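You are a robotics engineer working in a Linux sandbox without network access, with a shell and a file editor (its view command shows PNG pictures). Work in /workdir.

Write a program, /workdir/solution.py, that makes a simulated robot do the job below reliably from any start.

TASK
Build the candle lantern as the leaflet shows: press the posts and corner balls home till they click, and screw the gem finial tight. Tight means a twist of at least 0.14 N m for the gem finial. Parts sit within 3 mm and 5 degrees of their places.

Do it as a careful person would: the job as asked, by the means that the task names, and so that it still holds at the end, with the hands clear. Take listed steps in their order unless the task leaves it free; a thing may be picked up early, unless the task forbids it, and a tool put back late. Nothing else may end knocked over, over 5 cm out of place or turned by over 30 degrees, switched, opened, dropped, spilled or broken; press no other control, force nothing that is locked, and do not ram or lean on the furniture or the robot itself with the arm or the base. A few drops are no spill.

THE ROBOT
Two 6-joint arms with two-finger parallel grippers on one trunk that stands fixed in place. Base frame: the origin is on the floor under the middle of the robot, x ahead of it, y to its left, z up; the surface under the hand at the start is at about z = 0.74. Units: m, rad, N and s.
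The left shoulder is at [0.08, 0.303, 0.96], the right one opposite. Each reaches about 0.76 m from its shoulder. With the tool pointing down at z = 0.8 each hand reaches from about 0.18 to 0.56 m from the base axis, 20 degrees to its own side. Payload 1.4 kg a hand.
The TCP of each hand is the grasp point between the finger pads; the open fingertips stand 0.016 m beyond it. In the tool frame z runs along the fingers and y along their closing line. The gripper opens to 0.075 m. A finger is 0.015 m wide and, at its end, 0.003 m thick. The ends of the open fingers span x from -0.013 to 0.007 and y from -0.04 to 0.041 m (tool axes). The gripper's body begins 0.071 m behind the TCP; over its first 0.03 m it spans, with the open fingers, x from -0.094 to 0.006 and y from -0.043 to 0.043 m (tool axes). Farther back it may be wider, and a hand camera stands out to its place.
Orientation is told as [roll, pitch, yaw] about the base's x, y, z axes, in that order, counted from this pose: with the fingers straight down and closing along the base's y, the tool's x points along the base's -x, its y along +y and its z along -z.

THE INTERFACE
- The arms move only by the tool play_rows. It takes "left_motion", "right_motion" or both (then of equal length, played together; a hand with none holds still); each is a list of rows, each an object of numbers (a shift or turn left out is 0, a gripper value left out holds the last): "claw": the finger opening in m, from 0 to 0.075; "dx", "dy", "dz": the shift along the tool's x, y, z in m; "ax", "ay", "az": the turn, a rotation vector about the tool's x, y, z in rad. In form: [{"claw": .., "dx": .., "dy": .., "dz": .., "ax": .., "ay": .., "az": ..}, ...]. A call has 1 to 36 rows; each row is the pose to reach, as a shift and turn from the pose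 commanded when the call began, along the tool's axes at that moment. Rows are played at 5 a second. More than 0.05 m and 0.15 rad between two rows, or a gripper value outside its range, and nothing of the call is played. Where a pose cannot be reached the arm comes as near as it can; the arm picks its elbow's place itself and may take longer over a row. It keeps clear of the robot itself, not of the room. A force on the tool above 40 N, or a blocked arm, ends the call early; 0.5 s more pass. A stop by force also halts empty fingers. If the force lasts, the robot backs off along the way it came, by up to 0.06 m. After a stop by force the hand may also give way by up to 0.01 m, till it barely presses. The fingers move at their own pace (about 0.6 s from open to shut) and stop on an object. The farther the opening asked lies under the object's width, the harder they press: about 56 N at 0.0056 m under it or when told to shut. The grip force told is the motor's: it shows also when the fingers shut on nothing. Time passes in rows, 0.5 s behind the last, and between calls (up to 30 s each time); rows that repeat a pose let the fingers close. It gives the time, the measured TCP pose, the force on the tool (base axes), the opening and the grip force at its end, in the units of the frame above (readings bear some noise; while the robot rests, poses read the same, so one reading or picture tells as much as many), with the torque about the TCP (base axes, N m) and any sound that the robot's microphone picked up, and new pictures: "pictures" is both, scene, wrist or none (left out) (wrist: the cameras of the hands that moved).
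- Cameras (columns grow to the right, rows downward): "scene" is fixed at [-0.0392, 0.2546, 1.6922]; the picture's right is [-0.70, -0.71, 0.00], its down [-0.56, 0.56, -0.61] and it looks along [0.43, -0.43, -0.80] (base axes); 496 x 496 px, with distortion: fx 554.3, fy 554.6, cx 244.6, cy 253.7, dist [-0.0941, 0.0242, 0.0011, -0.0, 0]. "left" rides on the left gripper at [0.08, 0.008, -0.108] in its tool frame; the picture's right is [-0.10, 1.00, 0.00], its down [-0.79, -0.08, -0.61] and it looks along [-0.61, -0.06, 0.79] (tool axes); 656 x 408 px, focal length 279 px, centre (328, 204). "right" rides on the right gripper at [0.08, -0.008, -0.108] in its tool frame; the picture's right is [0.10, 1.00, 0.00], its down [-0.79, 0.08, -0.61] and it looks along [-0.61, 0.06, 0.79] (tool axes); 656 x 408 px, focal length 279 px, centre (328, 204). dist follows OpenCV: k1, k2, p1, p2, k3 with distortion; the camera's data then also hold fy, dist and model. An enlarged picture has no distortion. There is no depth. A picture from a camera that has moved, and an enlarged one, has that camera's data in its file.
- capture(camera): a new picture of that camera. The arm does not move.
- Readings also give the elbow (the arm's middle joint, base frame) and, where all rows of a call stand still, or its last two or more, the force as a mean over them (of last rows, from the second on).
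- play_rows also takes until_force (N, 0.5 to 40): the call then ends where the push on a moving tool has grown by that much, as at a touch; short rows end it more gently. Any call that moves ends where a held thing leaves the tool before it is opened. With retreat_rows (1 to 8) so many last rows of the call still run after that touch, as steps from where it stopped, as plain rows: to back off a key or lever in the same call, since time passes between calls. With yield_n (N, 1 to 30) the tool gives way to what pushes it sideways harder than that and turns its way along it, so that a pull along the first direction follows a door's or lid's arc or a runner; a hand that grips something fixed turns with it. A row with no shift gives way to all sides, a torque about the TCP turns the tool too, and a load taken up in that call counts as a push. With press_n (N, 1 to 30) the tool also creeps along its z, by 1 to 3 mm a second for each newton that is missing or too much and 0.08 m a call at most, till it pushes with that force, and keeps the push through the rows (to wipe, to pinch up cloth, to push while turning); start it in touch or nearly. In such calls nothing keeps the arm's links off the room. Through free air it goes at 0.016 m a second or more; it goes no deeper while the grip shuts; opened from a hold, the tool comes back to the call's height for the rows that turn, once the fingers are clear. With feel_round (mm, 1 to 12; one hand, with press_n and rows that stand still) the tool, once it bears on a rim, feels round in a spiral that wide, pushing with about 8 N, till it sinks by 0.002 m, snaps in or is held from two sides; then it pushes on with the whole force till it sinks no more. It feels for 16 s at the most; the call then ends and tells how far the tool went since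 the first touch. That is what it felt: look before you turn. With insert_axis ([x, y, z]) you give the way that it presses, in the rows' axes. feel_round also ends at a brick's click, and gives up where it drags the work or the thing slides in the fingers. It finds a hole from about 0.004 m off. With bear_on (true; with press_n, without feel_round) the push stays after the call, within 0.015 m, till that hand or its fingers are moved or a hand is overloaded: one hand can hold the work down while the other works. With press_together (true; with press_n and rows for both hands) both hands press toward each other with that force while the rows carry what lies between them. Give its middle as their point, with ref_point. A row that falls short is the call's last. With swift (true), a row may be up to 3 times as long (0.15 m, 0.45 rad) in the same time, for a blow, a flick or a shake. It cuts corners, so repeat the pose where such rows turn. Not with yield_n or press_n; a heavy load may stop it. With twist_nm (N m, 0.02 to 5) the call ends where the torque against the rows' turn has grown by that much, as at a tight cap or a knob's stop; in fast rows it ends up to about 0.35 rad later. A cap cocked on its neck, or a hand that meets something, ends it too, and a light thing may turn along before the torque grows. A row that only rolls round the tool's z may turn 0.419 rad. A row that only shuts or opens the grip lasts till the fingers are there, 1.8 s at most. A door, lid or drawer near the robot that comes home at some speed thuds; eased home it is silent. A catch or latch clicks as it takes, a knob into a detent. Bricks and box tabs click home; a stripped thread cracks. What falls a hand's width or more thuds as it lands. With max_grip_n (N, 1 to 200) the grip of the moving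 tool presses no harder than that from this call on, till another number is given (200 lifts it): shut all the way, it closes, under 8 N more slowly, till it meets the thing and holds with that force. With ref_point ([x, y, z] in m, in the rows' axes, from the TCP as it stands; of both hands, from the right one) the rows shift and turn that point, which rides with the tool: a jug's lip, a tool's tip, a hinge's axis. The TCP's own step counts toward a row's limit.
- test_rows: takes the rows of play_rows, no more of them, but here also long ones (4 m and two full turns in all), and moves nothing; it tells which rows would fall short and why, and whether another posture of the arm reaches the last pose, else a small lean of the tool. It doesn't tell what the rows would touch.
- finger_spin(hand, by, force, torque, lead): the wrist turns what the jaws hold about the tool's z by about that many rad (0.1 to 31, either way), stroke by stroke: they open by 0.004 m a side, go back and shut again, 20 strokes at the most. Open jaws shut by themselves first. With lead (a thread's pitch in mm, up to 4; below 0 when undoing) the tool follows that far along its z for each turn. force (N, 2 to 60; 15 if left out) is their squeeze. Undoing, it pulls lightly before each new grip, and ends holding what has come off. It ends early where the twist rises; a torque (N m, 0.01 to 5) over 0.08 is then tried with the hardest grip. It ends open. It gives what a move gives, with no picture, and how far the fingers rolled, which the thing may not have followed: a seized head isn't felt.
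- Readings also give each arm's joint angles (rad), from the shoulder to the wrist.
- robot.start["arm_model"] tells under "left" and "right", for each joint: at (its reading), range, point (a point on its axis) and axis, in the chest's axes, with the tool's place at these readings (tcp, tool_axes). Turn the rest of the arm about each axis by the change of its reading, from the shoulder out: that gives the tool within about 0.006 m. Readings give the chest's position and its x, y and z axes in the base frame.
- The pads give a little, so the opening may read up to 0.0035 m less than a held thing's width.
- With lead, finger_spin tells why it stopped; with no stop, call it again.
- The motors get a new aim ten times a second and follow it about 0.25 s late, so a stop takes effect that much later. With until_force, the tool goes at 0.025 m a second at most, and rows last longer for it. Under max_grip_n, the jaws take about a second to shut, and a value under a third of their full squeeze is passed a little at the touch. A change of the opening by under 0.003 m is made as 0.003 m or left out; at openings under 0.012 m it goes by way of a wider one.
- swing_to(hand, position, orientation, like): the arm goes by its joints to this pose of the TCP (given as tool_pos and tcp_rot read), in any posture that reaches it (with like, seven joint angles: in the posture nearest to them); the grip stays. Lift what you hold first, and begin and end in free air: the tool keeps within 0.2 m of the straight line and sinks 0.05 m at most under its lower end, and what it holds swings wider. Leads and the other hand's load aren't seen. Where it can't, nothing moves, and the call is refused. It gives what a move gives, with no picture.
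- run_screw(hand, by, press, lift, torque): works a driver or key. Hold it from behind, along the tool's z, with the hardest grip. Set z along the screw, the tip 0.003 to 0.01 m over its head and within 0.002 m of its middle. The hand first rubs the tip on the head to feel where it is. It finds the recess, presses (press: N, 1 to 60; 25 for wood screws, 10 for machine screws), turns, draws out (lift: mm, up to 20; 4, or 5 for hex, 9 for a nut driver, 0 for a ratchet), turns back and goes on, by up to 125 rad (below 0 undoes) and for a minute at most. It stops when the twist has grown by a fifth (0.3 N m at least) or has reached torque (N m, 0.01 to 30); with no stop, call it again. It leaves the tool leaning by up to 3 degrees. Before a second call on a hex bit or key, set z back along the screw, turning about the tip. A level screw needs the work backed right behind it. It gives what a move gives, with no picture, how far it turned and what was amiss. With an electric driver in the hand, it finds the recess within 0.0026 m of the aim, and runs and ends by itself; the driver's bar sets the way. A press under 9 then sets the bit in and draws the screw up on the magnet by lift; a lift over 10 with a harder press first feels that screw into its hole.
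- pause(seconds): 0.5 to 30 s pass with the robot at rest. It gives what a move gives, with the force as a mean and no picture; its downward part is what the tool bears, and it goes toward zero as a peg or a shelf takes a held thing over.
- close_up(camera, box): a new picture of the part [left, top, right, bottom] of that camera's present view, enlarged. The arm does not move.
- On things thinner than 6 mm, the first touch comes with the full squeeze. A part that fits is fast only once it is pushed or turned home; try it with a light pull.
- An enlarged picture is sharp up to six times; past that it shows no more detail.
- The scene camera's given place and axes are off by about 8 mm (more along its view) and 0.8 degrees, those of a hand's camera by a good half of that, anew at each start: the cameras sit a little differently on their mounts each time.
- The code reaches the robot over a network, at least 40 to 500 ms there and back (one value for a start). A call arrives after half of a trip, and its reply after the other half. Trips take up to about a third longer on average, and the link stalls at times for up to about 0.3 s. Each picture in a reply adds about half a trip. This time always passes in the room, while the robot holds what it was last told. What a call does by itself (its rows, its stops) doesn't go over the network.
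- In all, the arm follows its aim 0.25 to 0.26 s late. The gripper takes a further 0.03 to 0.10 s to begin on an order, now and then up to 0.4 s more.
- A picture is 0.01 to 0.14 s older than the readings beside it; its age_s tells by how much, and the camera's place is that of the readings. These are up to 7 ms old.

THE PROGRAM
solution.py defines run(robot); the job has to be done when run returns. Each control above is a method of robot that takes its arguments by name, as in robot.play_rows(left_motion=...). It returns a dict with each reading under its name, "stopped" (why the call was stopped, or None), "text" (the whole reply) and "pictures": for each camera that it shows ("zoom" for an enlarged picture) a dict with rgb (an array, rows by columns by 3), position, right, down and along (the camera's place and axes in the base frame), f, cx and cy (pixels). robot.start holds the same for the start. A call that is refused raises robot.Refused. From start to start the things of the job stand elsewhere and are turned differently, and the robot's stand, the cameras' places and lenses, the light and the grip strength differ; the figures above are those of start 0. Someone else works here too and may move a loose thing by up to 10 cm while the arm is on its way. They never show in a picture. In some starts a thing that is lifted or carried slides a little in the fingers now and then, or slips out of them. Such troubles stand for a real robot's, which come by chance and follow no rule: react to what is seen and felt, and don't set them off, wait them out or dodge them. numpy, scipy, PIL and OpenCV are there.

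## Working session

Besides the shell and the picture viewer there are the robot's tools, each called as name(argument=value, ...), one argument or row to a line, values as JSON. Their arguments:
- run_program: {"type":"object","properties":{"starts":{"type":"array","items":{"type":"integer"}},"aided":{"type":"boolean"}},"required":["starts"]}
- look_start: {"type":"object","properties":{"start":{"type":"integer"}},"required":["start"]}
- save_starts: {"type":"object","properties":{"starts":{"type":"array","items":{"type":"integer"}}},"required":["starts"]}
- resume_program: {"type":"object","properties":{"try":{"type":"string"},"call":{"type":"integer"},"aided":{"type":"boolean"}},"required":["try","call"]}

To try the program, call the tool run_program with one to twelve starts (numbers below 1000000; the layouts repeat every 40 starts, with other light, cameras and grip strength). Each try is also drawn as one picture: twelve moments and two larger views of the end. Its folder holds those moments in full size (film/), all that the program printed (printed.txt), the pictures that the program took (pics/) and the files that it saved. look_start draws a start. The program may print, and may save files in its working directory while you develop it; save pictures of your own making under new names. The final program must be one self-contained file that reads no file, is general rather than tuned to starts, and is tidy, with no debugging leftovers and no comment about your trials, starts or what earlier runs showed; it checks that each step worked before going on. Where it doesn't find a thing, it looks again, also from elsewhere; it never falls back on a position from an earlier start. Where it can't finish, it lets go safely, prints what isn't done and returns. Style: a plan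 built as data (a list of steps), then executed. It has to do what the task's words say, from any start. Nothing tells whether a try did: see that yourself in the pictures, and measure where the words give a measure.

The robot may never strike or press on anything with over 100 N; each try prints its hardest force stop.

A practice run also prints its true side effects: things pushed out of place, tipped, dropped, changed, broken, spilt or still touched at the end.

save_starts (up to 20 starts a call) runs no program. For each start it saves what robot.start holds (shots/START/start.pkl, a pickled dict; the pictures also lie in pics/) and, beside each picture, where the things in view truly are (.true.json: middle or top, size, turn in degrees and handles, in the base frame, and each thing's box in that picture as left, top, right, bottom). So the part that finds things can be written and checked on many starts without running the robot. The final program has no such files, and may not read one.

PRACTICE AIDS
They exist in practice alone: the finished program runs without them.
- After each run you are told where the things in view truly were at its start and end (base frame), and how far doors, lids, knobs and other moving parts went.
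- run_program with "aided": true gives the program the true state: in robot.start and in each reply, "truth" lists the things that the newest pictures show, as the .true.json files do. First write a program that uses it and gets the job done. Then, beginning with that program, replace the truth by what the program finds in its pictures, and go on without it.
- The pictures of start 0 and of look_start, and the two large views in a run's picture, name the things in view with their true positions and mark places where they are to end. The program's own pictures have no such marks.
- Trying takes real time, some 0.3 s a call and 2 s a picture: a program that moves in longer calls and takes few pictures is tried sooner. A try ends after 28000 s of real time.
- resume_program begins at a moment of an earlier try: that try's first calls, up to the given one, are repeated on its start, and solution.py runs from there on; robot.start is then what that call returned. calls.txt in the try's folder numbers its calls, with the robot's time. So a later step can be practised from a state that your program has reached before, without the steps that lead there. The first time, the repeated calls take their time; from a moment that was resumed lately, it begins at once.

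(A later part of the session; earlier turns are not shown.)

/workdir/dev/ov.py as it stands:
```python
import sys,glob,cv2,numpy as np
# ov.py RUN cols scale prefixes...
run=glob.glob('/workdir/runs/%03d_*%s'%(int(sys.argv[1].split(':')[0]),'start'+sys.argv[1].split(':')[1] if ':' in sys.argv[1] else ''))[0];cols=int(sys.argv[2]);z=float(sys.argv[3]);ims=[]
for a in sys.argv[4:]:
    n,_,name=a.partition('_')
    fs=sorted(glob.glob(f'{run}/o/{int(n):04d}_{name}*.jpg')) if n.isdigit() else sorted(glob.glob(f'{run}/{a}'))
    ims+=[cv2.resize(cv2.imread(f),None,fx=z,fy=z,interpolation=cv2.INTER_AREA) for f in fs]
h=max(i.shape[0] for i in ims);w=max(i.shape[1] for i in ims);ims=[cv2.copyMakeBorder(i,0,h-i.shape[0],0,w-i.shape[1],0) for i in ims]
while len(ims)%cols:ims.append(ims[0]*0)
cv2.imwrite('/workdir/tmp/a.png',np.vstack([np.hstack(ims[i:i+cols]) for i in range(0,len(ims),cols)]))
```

```bash
cd /workdir && python dev/ov.py 29:17 3 0.66 337 346 357 367 339 350 && cat src/g_arm.py
```

```text
# ---------------------------------------------------------------------------
# An arm: its readings, its true pose as far as it is known, and its motions
# ---------------------------------------------------------------------------

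ROW_KEYS = ("dx", "dy", "dz", "ax", "ay", "az")
WIDEST = 75 * MM
LIGHT_GRIP, FULL_GRIP = 10, 200
LINK_MASSES = (1.2, 0.8, 0.45, 0.4, 0.4)
STIFFNESS = np.array([80, 80, 80, 10, 10, 10])   # of the joints, N m per rad
WOBBLE = 0.0025
# Mean and deviation of the errors between readings and truth.
JOINT_ERRORS = np.vstack([
    [(0, WOBBLE)] * 6,                                                # what the terms below leave over
    [(0, 0.03)] * 6,                                                  # zero offsets
    [(0, 0), (0.004, 0.002), (0.004, 0.002), (0.014, 0.006), (0.014, 0.006), (0, 0)],  # give under weight
    [(0, 0), (0.002, 0.003), (0.002, 0.003), (0.002, 0.003), (0.002, 0.003), (0, 0)],  # play
    [(0, 0.005)] * 12])                                               # eccentricity
FRAME_ERRORS = np.vstack([
    [(0, 0.003)] * 3, [(0, 0.008), (-0.014, 0.008), (0, 0.008)],      # the arm's foot
    [(0, 0.002)] * 3, [(0, 0.001)] * 3])                              # link lengths, hand


class Trouble(Exception):
    """A step did not go as planned."""


class Camera(Body):
    def __init__(self, arm):
        super().__init__(arm.belief, name=arm.name)
        first = arm.robot.start["pictures"][arm.name]
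        self.lens, self.level = Lens(first), np.percentile(np.mean(first["rgb"], 2), 75)
        self.mount = inv(arm.read) @ self.lens.read_pose
        self.put(arm, self.mount, spread(4 * MM, 0.45 * DEG))

    def covers(self, tools, points):
        """Whether each point shows beside the fingers, for each tool pose."""
        views = np.linalg.inv(tools @ self.T)
        spots = points @ views[:, :3, :3].transpose(0, 2, 1) + views[:, None, :3, 3]
        across, down, ahead = np.moveaxis(spots, -1, 0)
        return self.lens.shows(spots, 30) & (down < np.maximum(-0.16 * ahead, 1.1 * np.abs(across) - 0.3 * ahead))

    def shoot(self, points=None, most=6.0):
        """A picture, enlarged around points of the room if any are given."""
        zoom, robot = 1, self.parent.robot
        if points is not None:
            pixels = self.lens.project(moved(inv(self.pose()), points))
            size = np.array([self.lens.width, self.lens.height])
            low, high = np.clip(pixels.min(0), 0, size), np.clip(pixels.max(0), 0, size)
            zoom = min(most, (size / (high - low + 16)).min())
        if zoom > 1.1:
            corner = np.clip((low + high - size / zoom) / 2, 0, size - size / zoom)
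            data = robot.close_up(camera=self.name, box=np.r_[corner, corner + size / zoom].tolist())["pictures"]["zoom"]
        else:
            data = robot.capture(camera=self.name)["pictures"][self.name]
        picture = Picture(data, self.level)
        self.parent.sense(picture.read_pose @ inv(self.mount))
        return picture


class Arm:
    kind = None

    def __init__(self, robot, belief, name):
        self.robot, self.belief, self.name = robot, belief, name
        self.chain = Chain(robot.start["arm_model"][name], np.array(robot.start["chest position"]))
        errors = np.vstack([JOINT_ERRORS, FRAME_ERRORS])
        self.errors, self.slot = errors[:, 0], belief.add(self, np.diag(errors[:, 1] ** 2))
        self.read = self.rest = read_pose(robot.start, name)
        self.q, self.known = self.chain.solve(self.read)[0], None
        self.camera = Camera(self)
        self.held, self.clicked = None, False
        self.hear(robot.start)

    @property
    def shape(self):
        return hand_shape(max(0, round(self.opening / MM * 10)))

    def truly(self, q):
        """The true tool pose at joint readings q, and its Jacobian by the errors."""
        points, axes, T = self.chain.frames(q)
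        centres = np.vstack([(points[1:4] + points[2:5]) / 2, points[4] + np.outer([0.03, 0.09], T[:3, 2])])
        moments = np.cross(centres[None] - points[:, None], -9.81 * UP) * np.array(LINK_MASSES)[:, None]
        load = (np.triu(np.einsum("jki,ji->jk", moments, axes), -1)).sum(1)
        terms = np.hstack([np.diag(t) for t in (np.ones(6), np.ones(6), load, np.tanh(load / 0.1), np.sin(q), np.cos(q))])
        points, axes, T = self.chain.frames(q + terms @ self.errors[:len(JOINT_ERRORS)])
        shifts = np.hstack([unit(points[2:5] - points[1:4]).T, T[:3, :3]])
        frame = np.hstack([carry(pose(self.chain.base), T), np.vstack([shifts, 0 * shifts])])
        joints = np.vstack([np.cross(axes, T[:3, 3] - points).T, axes.T])
        return nudged(T, frame @ self.errors[len(JOINT_ERRORS):]), np.hstack([joints @ terms, frame])

    def pose(self):
        self.known = self.known or self.truly(self.q)
        return self.known[0]

    def jacobian(self):
        self.pose()
        J = self.belief.jacobian()
        J[:, self.slot] = self.known[1]
        return J

    def absorb(self, step):
        self.errors, self.known = self.errors + step, None

    def joints_for(self, T):
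        """The joint readings at which the tool truly is at T, and their room to the limits."""
        read = T
        for _ in range(3):
            q = self.chain.solve(read)[0]
            read = nudged(self.chain.tool(q), gap(T, self.truly(q)[0]))
        return self.chain.solve(read)

    def posture(self):
        """The joint angles that a flawless arm would have with its tool where this one's truly is."""
        return self.chain.solve(self.pose())[0]

    def spheres(self, claw=None):
        """Spheres in the tool frame that cover the hand and its load."""
        spheres = hand_spheres(round((self.opening if claw is None else claw) / MM))
        load = moved(self.held.T, skin(self.held.kind)) if self.held else np.zeros((0, 3))
        return np.vstack([spheres, np.c_[load, np.zeros(len(load))]])

    def obstacle(self, T):
        """For the tool at T: the hand's shape with its load, its pose, and spheres along the arm."""
        joints = self.chain.frames(self.chain.solve(T)[0])[0]
        limbs = np.vstack([np.linspace(a, b, 7) for a, b in zip(joints[1:4], joints[2:5])])
        hull = Shape().add(hand_hull(round(self.opening / MM)), np.eye(4))
        return hull.add(self.held.shape, self.held.T) if self.held else hull, T, limbs

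    def sense(self, read):
        q = self.chain.solve(read)[0]
        way = np.linalg.norm(q - self.q)
        keep = math.exp(-way / 0.35 - 0.08 * min(1, way / 0.01))
        wobble = slice(self.slot.start, self.slot.start + 6)
        self.belief.restate(wobble, keep * np.eye(len(self.belief.cov))[wobble], np.eye(6) * (1 - keep ** 2) * WOBBLE ** 2)
        self.errors[:6] *= keep
        self.read, self.q, self.known = read, q, None

    def hear(self, reply):
        self.sense(read_pose(reply, self.name))
        self.opening, self.reply = reply[self.name + "_opening"], reply
        self.force = np.array(reply[self.name + "_force"])
        self.clicked |= bool(re.search("snap|click", str(reply.get("heard"))))
        return reply

    def rows(self, reads, claw=None):
        rows, vector = [], np.zeros(3)
        for read in reads:
            step = inv(self.rest) @ read
            short = turn_of(step[:3, :3])
            vector = min(short, short - 2 * math.pi * unit(short), key=lambda way: np.linalg.norm(way - vector))
            rows.append(dict(zip(ROW_KEYS, np.r_[step[:3, 3], vector].tolist())))
            if claw is not None:
                rows[-1]["claw"] = float(np.clip(claw, 0, WIDEST))
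        return rows

    def play(self, reads, claw=None, touching=False, **options):
        """Plays poses, given as they would be read, until a call is stopped. Rows count from rest, the pose that the
        arm takes when nothing holds it back; so in free air each call makes up for the error of the one before."""
        reads = [T for start, end in itertools.pairwise([self.rest, *reads]) for T in between(start, end, 0.045, 0.14)]
        for first in range(0, len(reads), 36):
            batch = reads[first:first + 36]
            stopped = self.hear(self.robot.play_rows(**{self.name + "_motion": self.rows(batch, claw)}, **options))["stopped"]
            self.rest = batch[-1] if touching and not stopped else self.read
            if stopped:
                return stopped

    def reaches(self, poses):
        """Whether the robot agrees to take the tool to these poses, as far as its own body goes."""
        joints = [self.joints_for(T)[0] for T in poses]
        way = np.linspace(self.q, joints[0], 3 + int(np.abs(joints[0] - self.q).max() / 0.35))[1:-1]
        text = self.robot.test_rows(**{self.name + "_motion": self.rows(self.chain.tool(np.vstack([way, joints])))})["text"]
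        short = re.search(r"fall short: row ([\d, ]+)", text)
        return not short or max(map(int, re.findall(r"\d+", short[1]))) <= len(way)

    def swing(self, corners, claw=None, pace=1.0):
        """Goes through joint postures, easing in and out."""
        corners = np.vstack([self.q, corners])
        fine = np.vstack([np.linspace(a, b, 40) for a, b in zip(corners, corners[1:])])
        reads = self.chain.tool(fine)
        shifts = np.linalg.norm(np.diff(reads[:, :3, 3], axis=0), axis=1) / 0.036
        turns = Rotation.from_matrix(reads[1:, :3, :3] @ reads[:-1, :3, :3].transpose(0, 2, 1)).magnitude() / 0.125
        way = np.r_[0, np.cumsum(np.maximum(shifts, turns) / pace)]
        speeds = np.r_[0.5, np.ones(max(0, math.ceil(way[-1] - 1.25))), 0.5, 0.25]
        marks = np.cumsum(speeds) / speeds.sum() * way[-1]
        return self.play(self.chain.tool(np.array([np.interp(marks, way, joint) for joint in fine.T]).T), claw)

    def glide(self, T, stride=12 * MM, via=(), touching=False):
        """Takes the tool in straight lines to where it truly is at T."""
        way = [on for start, end in itertools.pairwise([self.pose(), *via, T]) for on in between(start, end, stride, 0.1)]
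        return self.play(self.chain.tool(np.array([self.joints_for(on)[0] for on in way])), touching=touching)

    def grip(self, claw, force=FULL_GRIP):
        return self.play([self.rest] * 2, claw, touching=True, max_grip_n=force)

    def bearing(self, q, force, point):
        """The pose to command so that the tool, kept at posture q, pushes straight down at one of its own points."""
        tool = self.chain.tool(q)
        lever = carry(tool, tool @ pose(point))[:3] @ self.chain.jacobian(q)
        return self.chain.tool(q - force * lever[2] / STIFFNESS)

    def give(self, point):
        """How far one of the tool's own points yields upwards, in m per N."""
        return moved(self.read, point)[2] - moved(self.bearing(self.q, 1.0, point), point)[2]

    def press(self, force, point):
        """Pushes straight down and eases off again."""
        shares = np.r_[np.linspace(0.15, 1, 7), 1, 1, 0.7, 0.4, 0.15, 0.05]
        return self.play([self.bearing(self.q, force * share, point) for share in shares], touching=True)

    def swivel(self, angle, stride, force, point, twist):
        """Turns about the vertical through one of the tool's own points while pushing down on it. Tells whether the
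        twist was reached, and how far the tool turned."""
        start, count = self.pose(), math.ceil(abs(angle) / stride)
        tools = [swivelled(angle * (k + 1) / count, moved(start, point)) @ start for k in range(count)]
        stopped = self.play([self.bearing(self.joints_for(T)[0], force, point) for T in tools], touching=True, twist_nm=twist)
        turned = angle / 2 + yaw_of(yawed(-angle / 2) @ self.pose() @ inv(start))
        if not stopped:
            self.play([self.read])
        return "torque" in (stopped or ""), turned
```

View /workdir/tmp/a.png

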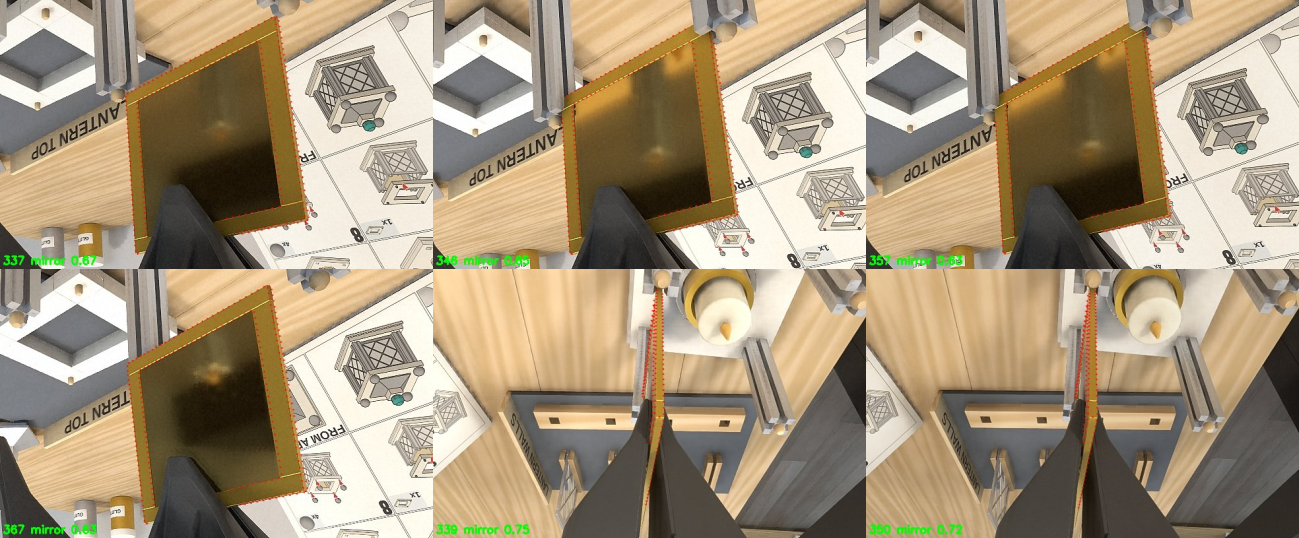

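```bash
cd /workdir && cat src/c_parts.py src/j_grasps.py
```

```text
# ---------------------------------------------------------------------------
# The kit (mm; each part's z is up as it sits in the lantern)
# ---------------------------------------------------------------------------

TABLE = 0.74
MAT = 8 * MM
CORNERS = np.array([(1, 1), (-1, 1), (-1, -1), (1, -1)])
QUARTERS = [turn(UP * k * math.pi / 2) for k in range(4)]
RACK_PLACES = (-102, -34, 34, 102)
X, Y, Z = np.eye(3)


def plinth_shape():
    s = Shape().lathe([(66, 2, 0), (70, 7, 0.5), (66, 11, 0), (66, 20, 1), (0, 20, 0)], 4, ribs=0)
    s.lathe([(66, 20, 0), (31.9, 20, 0.2), (31.9, 25.5, 0.6), (27.1, 25.5, 0.6), (27.1, 20, 0)], ribs=0)
    for corner in CORNERS:
        s.lathe([(9, 20, 0), (5.3, 20, 2), (5.3, 10, 0)], 4, 50 * corner, ribs=0, dark=1)
    return s.block([(66, 0), (66, 20)], 4).block([(70, 0), (70, 9)], 4).block([(31.9, 20), (31.9, 25.5)])


def cup_shape():
    s = Shape().lathe([(24.5, 0, 0), (26, 1.5, 0.7), (26, 24, 1), (21.1, 24, 1), (19.7, 22, 0.4), (19.7, 4, 0)])
    return s.block([(26, 0), (26, 24)])


def candle_shape():
    s = Shape().lathe([(17.3, 0, 0), (19, 1.7, 1), (19, 46.5, 1), (0, 46.5, 0)])
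    s.lathe([(2, 48, 0), (4.3, 53.5, 0), (0.7, 67, 0)])
    return s.block([(19, 0), (19, 46)]).block([(3.5, 46), (0.5, 67)], 4)


def post_shape():
    s = Shape()
    for R in QUARTERS:
        s.line(R @ (9, 9, 0), R @ (9, 9, 100), R @ X, R @ Y)
        for out, side in (R.T[:2], R.T[1::-1]):
            foot, flare, mouth = 9 * out + 2 * side, 9 * out + 2 * side + 96 * Z, 9 * out + 3.5 * side + 100 * Z
            s.line(foot, flare, out, -side, 0.7).line(flare, mouth, out, Z / 2 - side)
            s.line(mouth, 9 * (out + side) + 100 * Z, out, Z, 2).line(mouth, 3.5 * (out + side) + 100 * Z, Z, Z / 2 - side, 2)
            s.line(foot, 9 * (out + side), out, -Z, 2)
        s.solid(np.vstack([box_corners((2, 9), (2, 9), (0, 96)), box_corners((3.5, 9), (3.5, 9), (100,))]) @ R.T)
    s.lathe([(9, 100, 0), (3.9, 100, 1), (3.9, 105, 0), (2.2, 106.7, 1), (0, 106.7, 0)]).block([(3.9, 100), (3.9, 105), (2.2, 107)])
    s.lathe([(0, -10, 0), (3.5, -10, 1), (5, -8.5, 1), (5, 0, 0)], 4)
    return s.block([(3.5, -10), (5, -8.5), (5, 0)], 4).block([(4, 0), (4, 100)], 4)


def pane_shape():
    s = Shape(3).box((-44, 44), (-1.5, 1.5), (0, 98), 1, 1, 1)
    window = np.array([(-36, 0, 8), (36, 0, 8), (36, 0, 90), (-36, 0, 90)])
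    for face, (a, b) in itertools.product((Y, -Y), zip(window, np.roll(window, -1, 0))):
        s.line(a + 1.5 * face, b + 1.5 * face, face, face + 0.01 * (49 * Z - (a + b) / 2), 0.5)
    return s


def frame_shape():
    s = Shape().lathe([(37, 14.3, 0), (37, 0, 0.3), (64, 0, 0.5), (64, 14.3, 1), (37, 14.3, 1), (37, 0, 0)], 4, ribs=0.5)
    for corner, R in zip(CORNERS, QUARTERS):
        s.lathe([(9, 14.3, 0), (2.9, 14.3, 1), (2.9, 20.3, 0), (2, 21.5, 1), (0, 21.5, 0)], 0, 53 * corner)
        s.solid(box_corners((37, 64), (-64, 64), (0, 14)) @ R.T).block([(2.9, 14), (2.9, 21.7)], 4, 53 * corner)
    return s


def ball_shape():
    s = Shape(1).lathe([(3.2, 0, 0), (3.2, -7, 0.5), (4.2, -8, 1), (8.26, -8, 1), (11.5, -2, 0)], ribs=0)
    s.spheres.append((11.5 * MM, -8 * MM))
    return s.block([(8.26, -8), (11, -3), (11, 3), (8, 8), (3, 11)])


def roof_shape():
    s = Shape().lathe([(0, 0, 0), (40, 0, 0.5), (40, 4, 1), (15, 22, 0.7), (15, 38, 1), (0, 38, 0)], 4)
    s.lathe([(9, 38, 0), (2.4, 38, 1), (2.4, 46, 0), (1.8, 47, 0.5), (0, 47, 0)]).block([(2.2, 38), (2.2, 47)], 4)
    return s.block([(40, 0), (40, 4), (15, 22)], 4).block([(15, 22), (15, 38)], 4).block([(36, -6), (36, 0)], 4)


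def finial_shape():
    profile = [(8.4, 0), (13, 5), (13, 16), (7.5, 24.1)]
    s = Shape(1.5).lathe([(4, 0, 0)] + [(*p, 1) for p in profile] + [(0, 24.1, 0)], 8)
    return s.lathe([(3.3, 3, 0), (3.3, 0.1, 1.5), (3.8, 0, 0.7), (7, 0, 0)], 8, ribs=0, dark=-1).block(profile, 8)


def rack_shape():
    """The tray of the walls; its origin is on the table, in the middle of the row of posts."""
    s = Shape(6).box((-142, 149), (-29, 188), (0, 8), ribs=0).box((149, 155), (-29, 187), (0, 35), 0.3, 0, 0.3)
    s.box((-123.5, 123.5), (-15, 15), (8, 20), 0.7)
    for x, side in itertools.product(RACK_PLACES, (1, -1)):
        s.box((x + 2.2 * side, x + 10 * side)[::side], (75, 164), (8, 24.5), 0.5, 0.1)
    return s


def tray_shape():
    return Shape(6).box((-145, 145), (-128.5, 128.5), (0, 8), ribs=0).box((145, 151), (-128.5, 128.5), (0, 32), 0.3, 0, 0.3)


# A finger's sections: z, the x of its back edge, and the y of its inner and outer face.
FINGER = np.array([(16, -6.5, 0, 2.8), (-11, -30, 0.8, 7.6), (-25, -53, 1.7, 13.5), (-35, -95, 2.4, 17.6),
                   (-50, -95, 3, 24)])
FINGER_FRONT = 5.6


@functools.lru_cache(maxsize=None)
def hand_shape(opening):
    """The gripper at an opening in whole tenths of a mm; its edges are those that its own camera sees."""
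    s = Shape()
    for side in (1, -1):
        def at(x, y, z):
            return x, side * (y + opening / 20), z
        for a, b, other, weight in (((0, 16), (2.8, 16), Z, 3), ((2.8, 16), (7.6, -11), side * Y, 1),
                                    ((7.6, -11), (19.7, -40), side * Y, 1), ((0, 16), (0.8, -11), -side * Y, 0.3),
                                    ((0.8, -11), (2.7, -40), -side * Y, 0.3)):
            s.line(at(FINGER_FRONT, *a), at(FINGER_FRONT, *b), X, other, weight)
        s.line(at(-6.5, 0, 16), at(-30.3, 0.7, -12), -side * Y, Z - X).line(at(-6.5, 0, 16), at(FINGER_FRONT, 0, 16), -side * Y, Z)
        for pair in zip(FINGER, FINGER[1:]):
            s.solid([at(x, y, z) for z, back, *faces in pair for x in (back, FINGER_FRONT) for y in faces])
    half = max(46, opening / 20 + 24)
    s.solid(box_corners((-97, 8), (-half, half), (-85, -50))).solid(box_corners((-97, -10), (-33, 33), (-200, -85)))
    return s


@functools.lru_cache(maxsize=None)
def hand_hull(opening):
    """The gripper with its camera, at an opening in whole mm."""
    s = Shape().add(hand_shape(10 * opening), np.eye(4))
    return s.solid(box_corners((64, 104), (-22, 22), (-134, -92))).solid(box_corners((-10, 70), (-10, 10), (-140, -110)))


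# Colours as ranges of warmth, (red - blue) / (red + blue), and of brightness relative to the table.
TEAL, GOLD, SLATE = (-1, -0.25, 0.15, 9), (0.36, 1, 0.2, 9), (-0.3, 0.04, 0.2, 0.95)
PALE, GREY, TOP = (-0.12, 0.16, 0.66, 9), (-0.15, 0.15, 0.3, 9), (0.03, 1, 0.65, 9)


class Kind:
    """spins: how many turns about z look the same (0: round). rests: the tilt, height and roll of each way that it
    can lie. It is gripped along its y, where it is width thick, at one of the pinches (x, y, z, cost), with the
    fingertips reaching depth beyond. entry: how far above its seat it comes clear. drop: how far above its place it
    may be let go. echoes: the shifts at which it looks partly like itself. slants: how far the fingers may be askew
    to its faces when they take it."""

    def __init__(self, shape, spins, tint, rests=((0, 0),), width=0, pinches=(), depth=0, entry=0, leans=(0,),
                 twists=(0,), core=None, drop=0, echoes=(), slants=(0,)):
        self.shape, self.spins, self.tint, self.width, self.entry = shape, spins, tint, width * MM, entry * MM
        self.drop, self.stands, self.slants = drop * MM, rests[0][0] == 0, slants
        self.echoes = [pose(side * shift * MM) for shift in echoes for side in (1, -1)]
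        self.deep = entry > 50                              # it slides a long way down between guides
        self.narrowest = max(self.width - 3.5 * MM, MM)     # the least that the soft pads read when they hold it
        self.rests = [pose(UP * height * MM, turn(Y * tilt * DEG) @ turn(UP * sum(roll) * DEG))
                      for tilt, height, *roll in rests]
        self.corners = np.vstack(shape.corners)
        self.middle = (self.corners.min(0) + self.corners.max(0)) / 2
        self.radius = np.linalg.norm(self.corners - self.middle, axis=1).max()
        inside = np.random.default_rng(0).uniform(self.corners.min(0), self.corners.max(0), (2000, 3))
        self.core = inside[shape.distance(inside) < -MM][:30] if core is None else np.array(core) * MM
        self.turns = np.array([yawed(a) for a in np.linspace(0, 2 * math.pi, spins or 24, endpoint=False)])
        self.pad = np.array([-2, 0, FINGER[0, 0] - depth]) * MM
        self.top = max((pinch[2] * MM for pinch in pinches), default=0) + self.pad[2]
        ways = list(itertools.product(pinches, twists, np.arange(-180, 180, 12), leans))
        self.grasps = np.array([tool_pose(np.array(pinch[:3]) * MM, *np.radians(angles)) @ pose(-self.pad)
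                                for pinch, *angles in ways])
        self.awkward = np.array([pinch[3] + (lean / 22) ** 2 for pinch, _, _, lean in ways])

    def slanted(self, grasps, slant):
        return grasps @ pose(self.pad, turn(X * slant * DEG)) @ pose(-self.pad)

    def yaws(self, rest, step):
        """The turns about the vertical that are worth telling apart when it lies in this way."""
        upright = abs(rest[2, 2]) > 0.99
        span = {0: 0, 1: 40 * DEG}.get(self.spins, 2 * math.pi / max(self.spins, 1)) if upright else 2 * math.pi
        count = max(1, math.ceil(span / step))
        return (np.arange(count) - count // 2) * span / count


PANE_BORDER = [(x, 0, z) for x in range(-40, 41, 10) for z in (54, 74, 94) if abs(x) == 40 or z == 94]
PANE_PINCHES = [(0, 0, 86, 1), (-14, 0, 76, 0), (14, 0, 76, 0), (-26, 0, 86, 2), (26, 0, 86, 2)]
PLINTH = Kind(plinth_shape(), 4, PALE, ((0, 0),), 63.8, [(0, 0, 23, 0)], 2, 8, twists=range(0, 360, 15))
PLINTH.turns = PLINTH.turns[:1]     # it keeps its heading when it is moved
CUP = Kind(cup_shape(), 0, GOLD, ((0, 0), (180, 24), (90, 26)), 52, [(0, 0, 18, 0)], 9, 5)
CANDLE = Kind(candle_shape(), 0, PALE, ((0, 0), (90, 19)), 38, [(0, 0, 33, 0), (0, 0, 14, 0.5)], 9, 21)
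POST = Kind(post_shape(), 4, GREY, ((90, 9),), 18, [(0, 0, 78, 0), (0, 0, 89, 1), (0, 0, 45, 3)], 8, 10)
MIRROR, PANE = (Kind(pane_shape(), 2, tint, ((90, 1.5, 90),), 3, PANE_PINCHES, 10, 98, core=PANE_BORDER,
                     slants=range(-20, 21, 5)) for tint in (GOLD, GREY))
FRAME = Kind(frame_shape(), 4, PALE, ((0, 0),), 27, [(0, y, z, z / 2 - 4) for y in (50.5, -50.5) for z in (8, 10)], 5, 7,
             echoes=(27 * X, 27 * Y))
BALL = Kind(ball_shape(), 0, GREY, ((0, 9),), 23, [(0, 0, 0, 0)], 4.5, 8, (0, -14, 14, -28, 28), drop=2)
ROOF = Kind(roof_shape(), 4, (-0.12, 0.16, 0.45, 9), ((0, 6),), 30, [(0, 0, 31, 0)], 6, 7)
FINIAL = Kind(finial_shape(), 8, TEAL, ((0, 0), (180, 24), (90, 13), (124.2, 19.8), (47.4, 6.2)), 27.5, [(0, 0, 11, 0)], 6, 3)

POST_HOLES = [pose((x * MM, 0, 20 * MM)) for x in RACK_PLACES]
PANE_SLOTS = [pose((x * MM, 120 * MM, MAT), QUARTERS[1]) for x in RACK_PLACES]
TRAY = Kind(tray_shape(), 1, SLATE)
RACK = Kind(rack_shape(), 1, SLATE, core=list(itertools.product(range(-130, 131, 30), (-24, 30, 55, 178), (8,))))
FULL_RACK = Kind(functools.reduce(lambda shape, hole: shape.add(POST.shape, hole), POST_HOLES, rack_shape()), 1, SLATE,
                 core=RACK.core / MM, echoes=[68 * X])
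FLAT = (PLINTH, TRAY, RACK, FULL_RACK)


# ---------------------------------------------------------------------------
# Choosing grasps
# ---------------------------------------------------------------------------

GAPE = 13 * MM          # the fingers open this much wider than a part to take it
SLACK = 7 * MM          # and this much to let it go
HOVER = 18 * MM         # a part is brought this high over the mouth of its seat
HAND_OVER = 6.0         # what passing a part to the other hand costs
REGRASP = 4.0           # what standing it on the table to take it anew costs
FIRST_TURN = 40 * DEG
TIPS = 6 * MM           # the opening at which the fingertips press on a part
FINGERTIP = np.array([-0.5, 0, 15.7]) * MM


def standoff(kind, grasp):
    """How far back from a grasp the fingers are well clear of the part."""
    return float(np.clip(FINGER[0, 0] * MM - moved(inv(grasp), kind.corners)[:, 2].min() + 18 * MM, 35 * MM, 70 * MM))


def steepness(tools):
    return (np.arccos(np.clip(-tools[..., 2, 2], -1, 1)) / 0.65) ** 2


def spheres_at(opening):
    return hand_spheres(round(min(opening, WIDEST) / MM))


def jaws(kind, gape):
    """Spheres for the hand, both while it holds a part and when it is opened by the gape."""
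    shut = spheres_at(kind.width - MM)
    return np.vstack([spheres_at(kind.width + gape), shut[shut[:, 2] > 0]])


@functools.lru_cache(maxsize=None)
def awkwardness(kind, slant=0):
    """The cost of each grasp by itself: only the fingers' pads may touch the part."""
    opening = round((kind.width + SLACK) / MM) + 3 * bool(slant)
    spheres = hand_spheres(opening)
    free = [min((kind.shape.distance(moved(grasp, spheres[:, :3])) - spheres[:, 3]).min(),
                hand_hull(opening).distance(moved(inv(grasp), skin(kind))).min())
            for grasp in kind.slanted(kind.grasps, slant)]
    return np.where(np.array(free) > 0.3 * MM, kind.awkward + bool(slant) + (slant / 8) ** 2, NEVER)


def crowding(kind, grasp, others):
    """The cost of a second hand at each of the other grasps while one holds the part; either may open and back off."""
    hull, facing = hand_hull(round(kind.width / MM - 1)), inv(grasp) @ others
    free = np.where(facing[:, 2, 2] < 0.4, 1.0, 0.0)
    for gape, back in ((-MM, 0), (GAPE, 0), (GAPE / 2, 0), (GAPE, 10 * MM)):
        spheres = (spheres_at(kind.width + gape) - (0, 0, back, 0)).astype(np.float32)
        for ways in (facing, np.linalg.inv(facing)):
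            clear = free > MM
            points = spheres[:, :3] @ ways[clear, :3, :3].transpose(0, 2, 1) + ways[clear, None, :3, 3]
            apart = hull.distance(points.reshape(-1, 3)).reshape(-1, len(spheres)) - spheres[:, 3]
            free[clear] = np.minimum(free[clear], apart.min(1))
    return np.where(free > MM, 14 * MM / (np.abs(free) + 0.5 * MM), NEVER)


@functools.lru_cache(maxsize=None)
def pair_costs(kind):
    """For each two grasps, the cost of passing the part from the first to the second."""
    usable = np.flatnonzero(awkwardness(kind) < NEVER)
    turns = kind.turns[::max(1, len(kind.turns) // 4)]
    costs = np.full((len(kind.grasps),) * 2, NEVER)
    for first in usable:
        seconds = usable[usable >= first]
        costs[first, seconds] = costs[seconds, first] = crowding(
            kind, kind.grasps[first], (turns[:, None] @ kind.grasps[seconds]).reshape(-1, 4, 4)).reshape(len(turns), -1).min(0)
    return costs + awkwardness(kind) + HAND_OVER


def pick_costs(room, arm, kind, place, gape=GAPE, slant=0):
    """By turn and grasp, in a room without the part."""
    tools = place @ kind.turns[:, None] @ kind.slanted(kind.grasps, slant)
    blind = room.blind((backed(0.03)(tools) @ arm.camera.T)[..., :3, 3], tools[..., :3, 3])
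    costs = room.costs(arm.chain, tools, jaws(kind, gape), [backed(0.05), lifted(0.035)])
    return costs + steepness(tools) + awkwardness(kind, slant) + 4 * blind


def place_costs(room, arm, kind, seats, grasps):
    """By seat and grasp; the finial must also be turned a little at once, to take the thread."""
    tools = raised(seats, kind.drop)[:, None] @ grasps
    lifts = [lifted(kind.entry + HOVER), backed(0.035)]
    if kind is FINIAL:
        lifts.append(lambda T: swivelled(-FIRST_TURN, seats[0, :3, 3]) @ T)
    blind = room.blind((lifts[0](tools) @ arm.camera.T)[..., :3, 3], raised(seats, kind.entry)[:, None, :3, 3])
    return room.costs(arm.chain, tools, jaws(kind, SLACK), lifts) + steepness(tools) + 2 * blind


def stands(room, arms, front, kind, attitude):
    """A few poses on level, free ground, within easy reach, for a part that is turned like attitude."""
    T = pose(R=attitude[:3, :3]) @ pose(-kind.middle)
    points = moved(T, kind.corners)
    radius = np.linalg.norm(points[:, :2], axis=1).max()
    disc = np.array([turn(UP * 2.4 * k) @ X * radius * math.sqrt(k / 80) for k in range(81)])
    spots = TABLE_SPOTS[TABLE_SPOTS[:, 0] > max(front + radius + 0.03, 0.24)] * (1, 1, 0)
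    ground = room.heights(spots[:, None] + disc)
    spots[:, 2] = ground[:, 0, 0] - points[:, 2].min()
    level = (ground[..., 4].max(1) - ground[..., 0].min(1) < MM) & (ground[:, 0, 0] < TABLE + MAT + MM)
    costs = sum(((np.linalg.norm((spots - arm.chain.base)[:, :2], axis=1) - 0.32) / 0.12) ** 2 for arm in arms)
    costs, found = costs + 30 * (ground[..., -1].max(1) - ground[:, 0, 0]) + NEVER * ~level, []
    while len(found) < 4 and costs.min() < NEVER:
        found.append(pose(spots[costs.argmin()]) @ T)
        costs += NEVER * (np.linalg.norm(spots - spots[costs.argmin()], axis=1) < 0.07)
    return found


def pokes(room, arm, top):
    """Choices for pressing down on a point with the tips of the empty fingers."""
    ways = itertools.product(np.arange(24) * 15 * DEG, np.arange(-3, 4) * 10 * DEG)
    tools = np.array([tool_pose(top, yaw, tilt) @ pose(-FINGERTIP) for yaw, tilt in ways])
    costs = room.costs(arm.chain, raised(tools, 5 * MM), spheres_at(TIPS), [lifted(0.03)]) + 3 * steepness(tools)
    return [Choice(cost, arm, [raised(T, 0.03), T], None) for cost, T in zip(costs, tools)]


def strokes(room, arm, part):
    """Choices of a grasp from which a part can be turned clockwise, and of how far."""
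    kind, notch = part.kind, 15 * DEG
    grasps = np.array([yawed(-k * notch) for k in range(24)])[:, None] @ kind.grasps
    tools = part.pose() @ grasps
    costs = room.costs(arm.chain, tools, jaws(kind, GAPE), [backed(0.04)]) + steepness(tools) + awkwardness(kind)
    found = []
    for first, grasp in itertools.product(range(0, 24, 24 // kind.spins), range(len(kind.grasps))):
        way = np.roll(costs[:, grasp], -first)[:17]
        for count in range(2, np.argmax(np.r_[way, NEVER] >= NEVER)):
            poses = np.roll(tools[:, grasp], -first, axis=0)[:count + 1]
            found.append(Choice(way[:count + 1].mean() - 0.4 * count, arm, poses, (grasps[first, grasp], count * notch)))
    return found


def meetings(room, giver, taker, options, costs, rng):
    """Choices of a place in the air where the taker can come to one of the options."""
    part, count = giver.held, 8000
    places = np.tile(np.eye(4), (count, 1, 1))
    places[:, :3, :3] = Rotation.random(count, rng).as_matrix()
    places[:, :3, 3] = rng.uniform((0.24, -0.14, 0.93), (0.44, 0.14, 1.1), (count, 3))
    tools = places @ pose(-part.kind.pad)
    keep = (giver.chain.solve(tools)[1] > 0.15) & (tools[:, 2, 2] < 0.3)
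    places, best = tools[keep] @ part.T, np.argsort(costs)[:40]
    best = best[costs[best] < NEVER]
    reached = np.minimum(*(taker.chain.solve(way(places[:, None] @ options[best]))[1] for way in (backed(0), backed(0.045))))
    rough = np.where(reached > 0.12, costs[best] + 0.012 / np.maximum(reached, 0.1) ** 2 + 4 * places[:, 2:3, 3], NEVER)
    where, which = np.unravel_index(np.argsort(rough, axis=None)[:min(400, (rough < NEVER).sum())], rough.shape)
    total = (costs[best[which]] + room.costs(giver.chain, places[where] @ inv(part.T), giver.spheres(), least=15 * MM)
             + room.costs(taker.chain, places[where] @ options[best[which]], spheres_at(part.kind.width + GAPE),
                          [backed(0.045)], 15 * MM))
    return [Choice(cost, giver, [places[at] @ inv(part.T)], options[best[k]]) for cost, at, k in zip(total, where, which)]


def lookouts(rooms, arm, points, facing, screen, rng):
    """Tool poses from which the arm's camera sees the points, if it can along facing and past the screen (shape,
    pose), the best first."""
    count, camera, middle = 6000, arm.camera, points.mean(0)
    spots = camera.lens.rays(rng.uniform((90, 70), (570, 320), (count, 2))) * rng.uniform(0.19, 0.36, (count, 1))
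    tools = np.tile(np.eye(4), (count, 1, 1))
    tools[:, :3, :3] = Rotation.from_euler("xyz", rng.uniform((-0.9, -1.7, -3.2), (0.9, 1.7, 3.2), (count, 3))).as_matrix() @ FINGERS_DOWN
    tools[:, :3, 3] = middle - np.einsum("nij,nj->ni", tools[:, :3, :3], moved(camera.T, spots))
    tools = tools[(arm.chain.solve(tools)[1] > 0.15) & (np.minimum(tools, tools @ camera.T)[:, 0, 3] > 0.14)]
    eyes = (tools @ camera.T)[:, :3, 3]
    costs = (12 * (1 - camera.covers(tools, points).mean(1)) + 6 * (1 - np.abs(unit(eyes - middle) @ facing))
             + 8 * np.linalg.norm(eyes - middle, axis=1) + 6 * rooms[0].blind(eyes, middle))
    best = np.argsort(costs)[:150]
    costs = costs[best] + sum(room.costs(arm.chain, tools[best], spheres_at(14 * MM), least=19 * MM) for room in rooms) / 2
    shape, place = screen
    costs += [6 * shape.hides(moved(inv(place), eye), moved(inv(place), points)).mean() for eye in eyes[best]]
    log("LOOKOUTS", len(tools), np.sort(costs)[:4])
    return [tools[best[k]] for k in np.argsort(costs)[:6] if costs[k] < 14]
```

```bash
cd /workdir && python dev/ov.py 29:17 2 1 341 342 344 345 355 356
```

```text
(no output)
```

View /workdir/tmp/a.png

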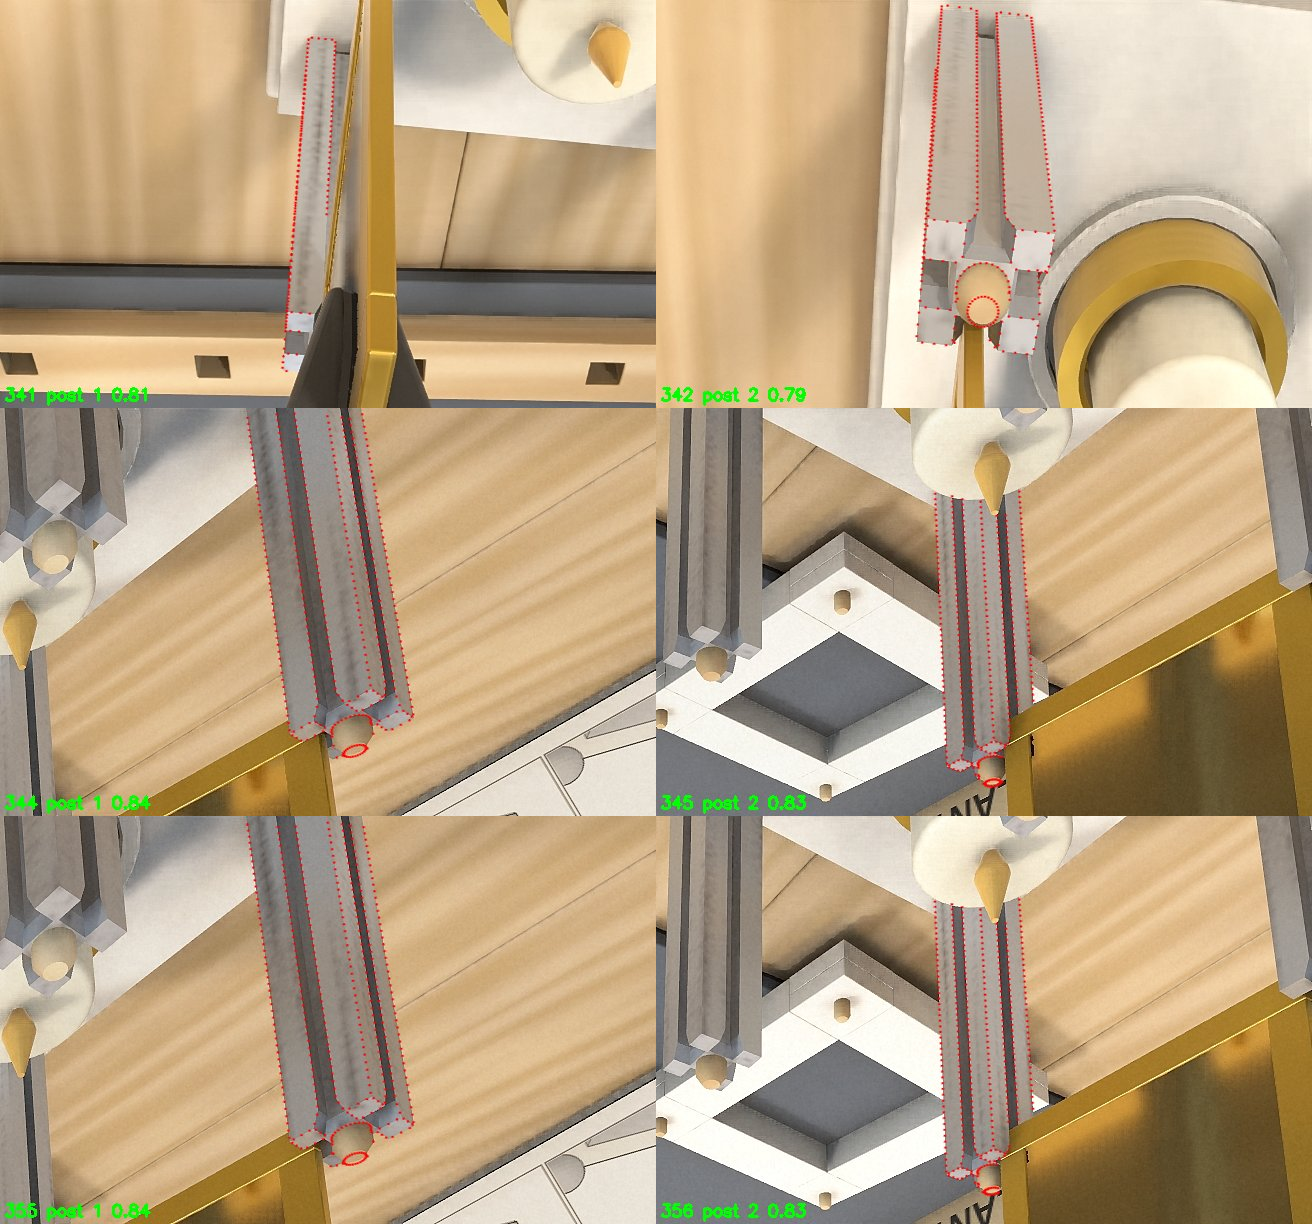

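```bash
cd /workdir && ls runs/029_start17 | head; sed -n 345,349p runs/029_start17/calls.txt | cut -c1-300; cat dev/hook.py; grep -c "out of reach" runs/029_start*/log.txt
```

```text
calls.txt
ck0004.pkl
ck0074.pkl
ck0107.pkl
ck0140.pkl
ck0185.pkl
ck0227.pkl
ck0260.pkl
ck0302.pkl
ck0394.pkl
345 516.0 s close_up
346 516.8 s close_up
347 518.9 s play_rows
348 520.8 s play_rows
349 523.0 s play_rows

# ======================= development hook =======================
import pickle,time,io,sys,os,traceback
np.set_printoptions(suppress=True,linewidth=200,precision=2)
U=np.array([MM]*3+[DEG]*3)
LOG=open('log.txt','w');STATE=dict(n=0,pic=0,t=0);T00=time.process_time()
def log(*a):print('[%d %.0f %.0fs]'%(STATE['n'],STATE['t'],time.process_time()-T00),*a,file=LOG,flush=True)
def brief(r):
    o=[]
    for h in('left','right'):
        if STATE.get('hand')in(h,'both') and h+'_force' in r:o.append('F%s T%s w%.1f'%(np.round(r[h+'_force'],0),np.round(r[h+'_torque'],2),r[h+'_opening']*1e3))
    ex={k:v for k,v in r.items() if not k.startswith(('left','right','chest')) and k not in('text','t','pictures','truth') and v}
    return ' '.join(o)+' '+(str(ex) if ex else '')
class Cap(BaseException):pass
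class Spy:
    def __init__(s,r):s.r=r;s.start=r.start;s.Refused=r.Refused
    def __getattr__(s,n):
        f=getattr(s.r,n)
        def g(**k):
            if STATE['n']>STATE.get('cap',2600):raise Cap()
            STATE['n']+=1;r=f(**k);STATE['t']=r.get('t',STATE['t']);STATE['hand']=k.get('hand') or ('left' if 'left_motion' in k else 'right')
            if r.get('truth'):STATE['truth']=r['truth']
            if n=='test_rows':
                if 'every row is in reach' not in r['text']:log('test_rows',r['text'][:260].replace('\n',' '))
            elif n not in('capture','close_up'):
                rows=k.get('left_motion')or k.get('right_motion')or[]
                log(n,STATE['hand'][0],len(rows),np.array([rows[-1].get(x,0) for x in ROW_KEYS])/U if rows else'',{a:b for a,b in k.items() if'motion'not in a and b!=200}or'',brief(r))
                if set(k)&{'press_n','twist_nm','by'} or r.get('stopped'):log('   TEXT',' | '.join(l for l in r['text'].split('\n') if not l.startswith(('left','right','chest','t:')))[:500])
            return r
        return g
def overlay(S,camera,pic,body,fit,tag):
    if not SAVE:return
    im=(255*(pic.rgb[:,:,::-1]/255.)**.85).astype(np.uint8)
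    if fit.T is not None:
        o=Outline(pic,camera,body.shape,fit.T,STATE['screens'],1200)
        for u in o.pixels:cv2.circle(im,tuple(np.int32(u*16)),9,(0,0,255),-1,cv2.LINE_AA,4)
    cv2.putText(im,tag,(4,400),0,.55,(0,255,0),2)
    os.makedirs('o',exist_ok=True);cv2.imwrite('o/%04d_%s.jpg'%(STATE['n'],getattr(body,'name','').replace(' ','')),im,[cv2.IMWRITE_JPEG_QUALITY,85])
SAVE=True
def wrap(cls,name):
    f=getattr(cls,name)
    def d(g):setattr(cls,name,lambda *a,**k:g(f,*a,**k));return g
    return d
@wrap(Station,'screens')
def _(f,*a,**k):STATE['screens']=f(*a,**k);return STATE['screens']
@wrap(Station,'measure')
def _(f,S,camera,pictures,body,*a,**k):
    C=camera.pose();before=inv(C)@body.pose();r=f(S,camera,pictures,body,*a,**k);fit=S.fit
    d=gap(C@inv(camera.pose())@body.pose(),C@before)/U
    log('  measure',camera.name[0],body.name,r,'sup %.2f seen %.2f surp %.0f'%(fit.support,fit.seen,getattr(fit,'surprise',-1)),'moved',np.round(d,1),'z%.1f'%(pictures.f/279))
    if r is not None:overlay(S,C,pictures,body,fit,'%d %s %.2f'%(STATE['n'],body.name,fit.support))
    return r
@wrap(Station,'examine')
def _(f,S,camera,wide,body,guess):
    fit,T,pic=f(S,camera,wide,body,guess)
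    log('  examine',body.name,'sup %.2f seen %.2f col %.2f'%(fit.support,fit.seen,fit.colour),np.round(moved(fit.T,body.kind.middle),3),'tilt %.0f/%.0f'%(tilt_of(fit.T)/DEG,tilt_of(T)/DEG))
    overlay(S,camera.pose(),S.picture,body,fit,'%d ?%s %.2f c%.2f'%(STATE['n'],body.name,fit.support,fit.colour))
    return fit,T,pic
KINDS={n:v for n,v in globals().items() if isinstance(v,Kind)}
def report(S):
    for b in S.located():
        T=b.pose();log('   ',b.name,getattr(b.parent,'name','room'),np.round(moved(T,b.kind.middle)*1e3,1),'yaw %.0f tilt %.0f'%(yaw_of(T)/DEG,tilt_of(T)/DEG))
def checkpoint(S,tag):
    class P(pickle.Pickler):
        def persistent_id(s,o):
            if isinstance(o,Spy):return'robot'
            if isinstance(o,Kind):return[n for n,v in KINDS.items() if v is o][0]
            if isinstance(o,type) and globals().get(o.__name__)is o and o.__module__==Station.__module__:return o.__name__
    keep={k:S.__dict__.pop(k) for k in('fit','picture') if k in S.__dict__}
    with open('ck%04d.pkl'%STATE['n'],'wb') as f:P(f).dump((S,STATE['n']))
    S.__dict__.update(keep);log('CHECKPOINT',tag)
def restore(robot,path):
    class Un(pickle.Unpickler):
        def persistent_load(s,i):return robot if i=='robot' else globals()[i]
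    S,STATE['n']=Un(open(path,'rb')).load();return S
runs/029_start11/log.txt:0
runs/029_start12/log.txt:0
runs/029_start13/log.txt:0
runs/029_start14/log.txt:0
runs/029_start15/log.txt:0
runs/029_start16/log.txt:0
runs/029_start17/log.txt:0
runs/029_start18/log.txt:0
runs/029_start5/log.txt:0
runs/029_start8/log.txt:0
```

```bash
cd /workdir && grep -h -i "reach" runs/028*/log.txt runs/028*/printed.txt | cut -c1-420 | head -8; cat dev/ed.py
```

```text
right hand out of reach, approached as far as the arm can: row 8 (row 8: the arm would meet the robot's body; short by 0.008 m and 0.0 rad)
{'stopped': None, 't': 155.0, 'left_tool_pos': [0.2325, 0.5424, 1.0081], 'left_tcp_rot': [0.013, -0.04, 0.901], 'left_force': [-0.4, -0.7, 0.1], 'left_torque': [0.0, 0.01, 0.0], 'left_opening': 0.0145, 'left_finger_force': 0.0, 'left_joint angles': [-0.941, 0.236, 0.0, 1.443, 1.422, 1.581, -0.04], 'left_elbow': [0.1079, 0.366, 1.2171], 'right_tool_pos': [0.1571, -0.2964, 0.9575], 'right_tcp_rot': [-0.002, -0.016, -0.
def edit(p,*pairs):
    p='/workdir/src/'+p if '/' not in p else p
    s=open(p).read()
    for a,b in pairs:
        assert s.count(a)==1,(p,a,s.count(a))
        s=s.replace(a,b)
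    open(p,'w').write(s)
def between(p,a,b,new):
    p='/workdir/src/'+p if '/' not in p else p
    s=open(p).read();i=s.index(a);j=s.index(b,i) if b else len(s)
    open(p,'w').write(s[:i]+new+s[j:])
```

```bash
cd /workdir && for f in runs/02[4-9]_start*/log.txt; do awk -v f=$f '/CHECKPOINT/{c=$0; sub(/.*CHECKPOINT/,"",c)} /pl|play_rows/&&/left the tool/&&!/TEXT|TROUBLE/{print f, $1, $2, c}' $f; done | sed 's#runs/##; s#/log.txt##'; echo; grep -h "stopped" runs/02[5-9]_start*/log.txt | grep -v TEXT | sed -E "s/.*'stopped': '//; s/row [0-9]+//; s/\((left|right) hand\)//; s/[0-9.]+/N/g" | cut -c1-80 | sort | uniq -c; grep -h "heard" runs/02[5-9]_start*/log.txt | sed -E "s/.*'heard': //; s/[0-9.]+/N/g" | cut -c1-80 | sort | uniq -c
```

```text
026_start12 [263 379  near right post
026_start12 [3144 3410  top frame
029_start11 [56 74  plinth within reach
029_start11 [74 92  cup in the ring

      1 [N N Ns] TROUBLE near right post : the right arm did not arrive (stopped in  : t
      1 [N N Ns] TROUBLE plinth within reach : the right arm did not arrive (stopped in 
      1 [N N Ns] TROUBLE top frame : the right arm did not arrive (stopped in  : the hel
      4 stopped in  : the held thing left the tool; the commanded pose is now the measur
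     34 stopped in  : the torque grew by the amount asked; the commanded pose is now the
    202 'snap'}
      1 'thud, thud'}
      1 'thud, thud, thud, thud'}
```

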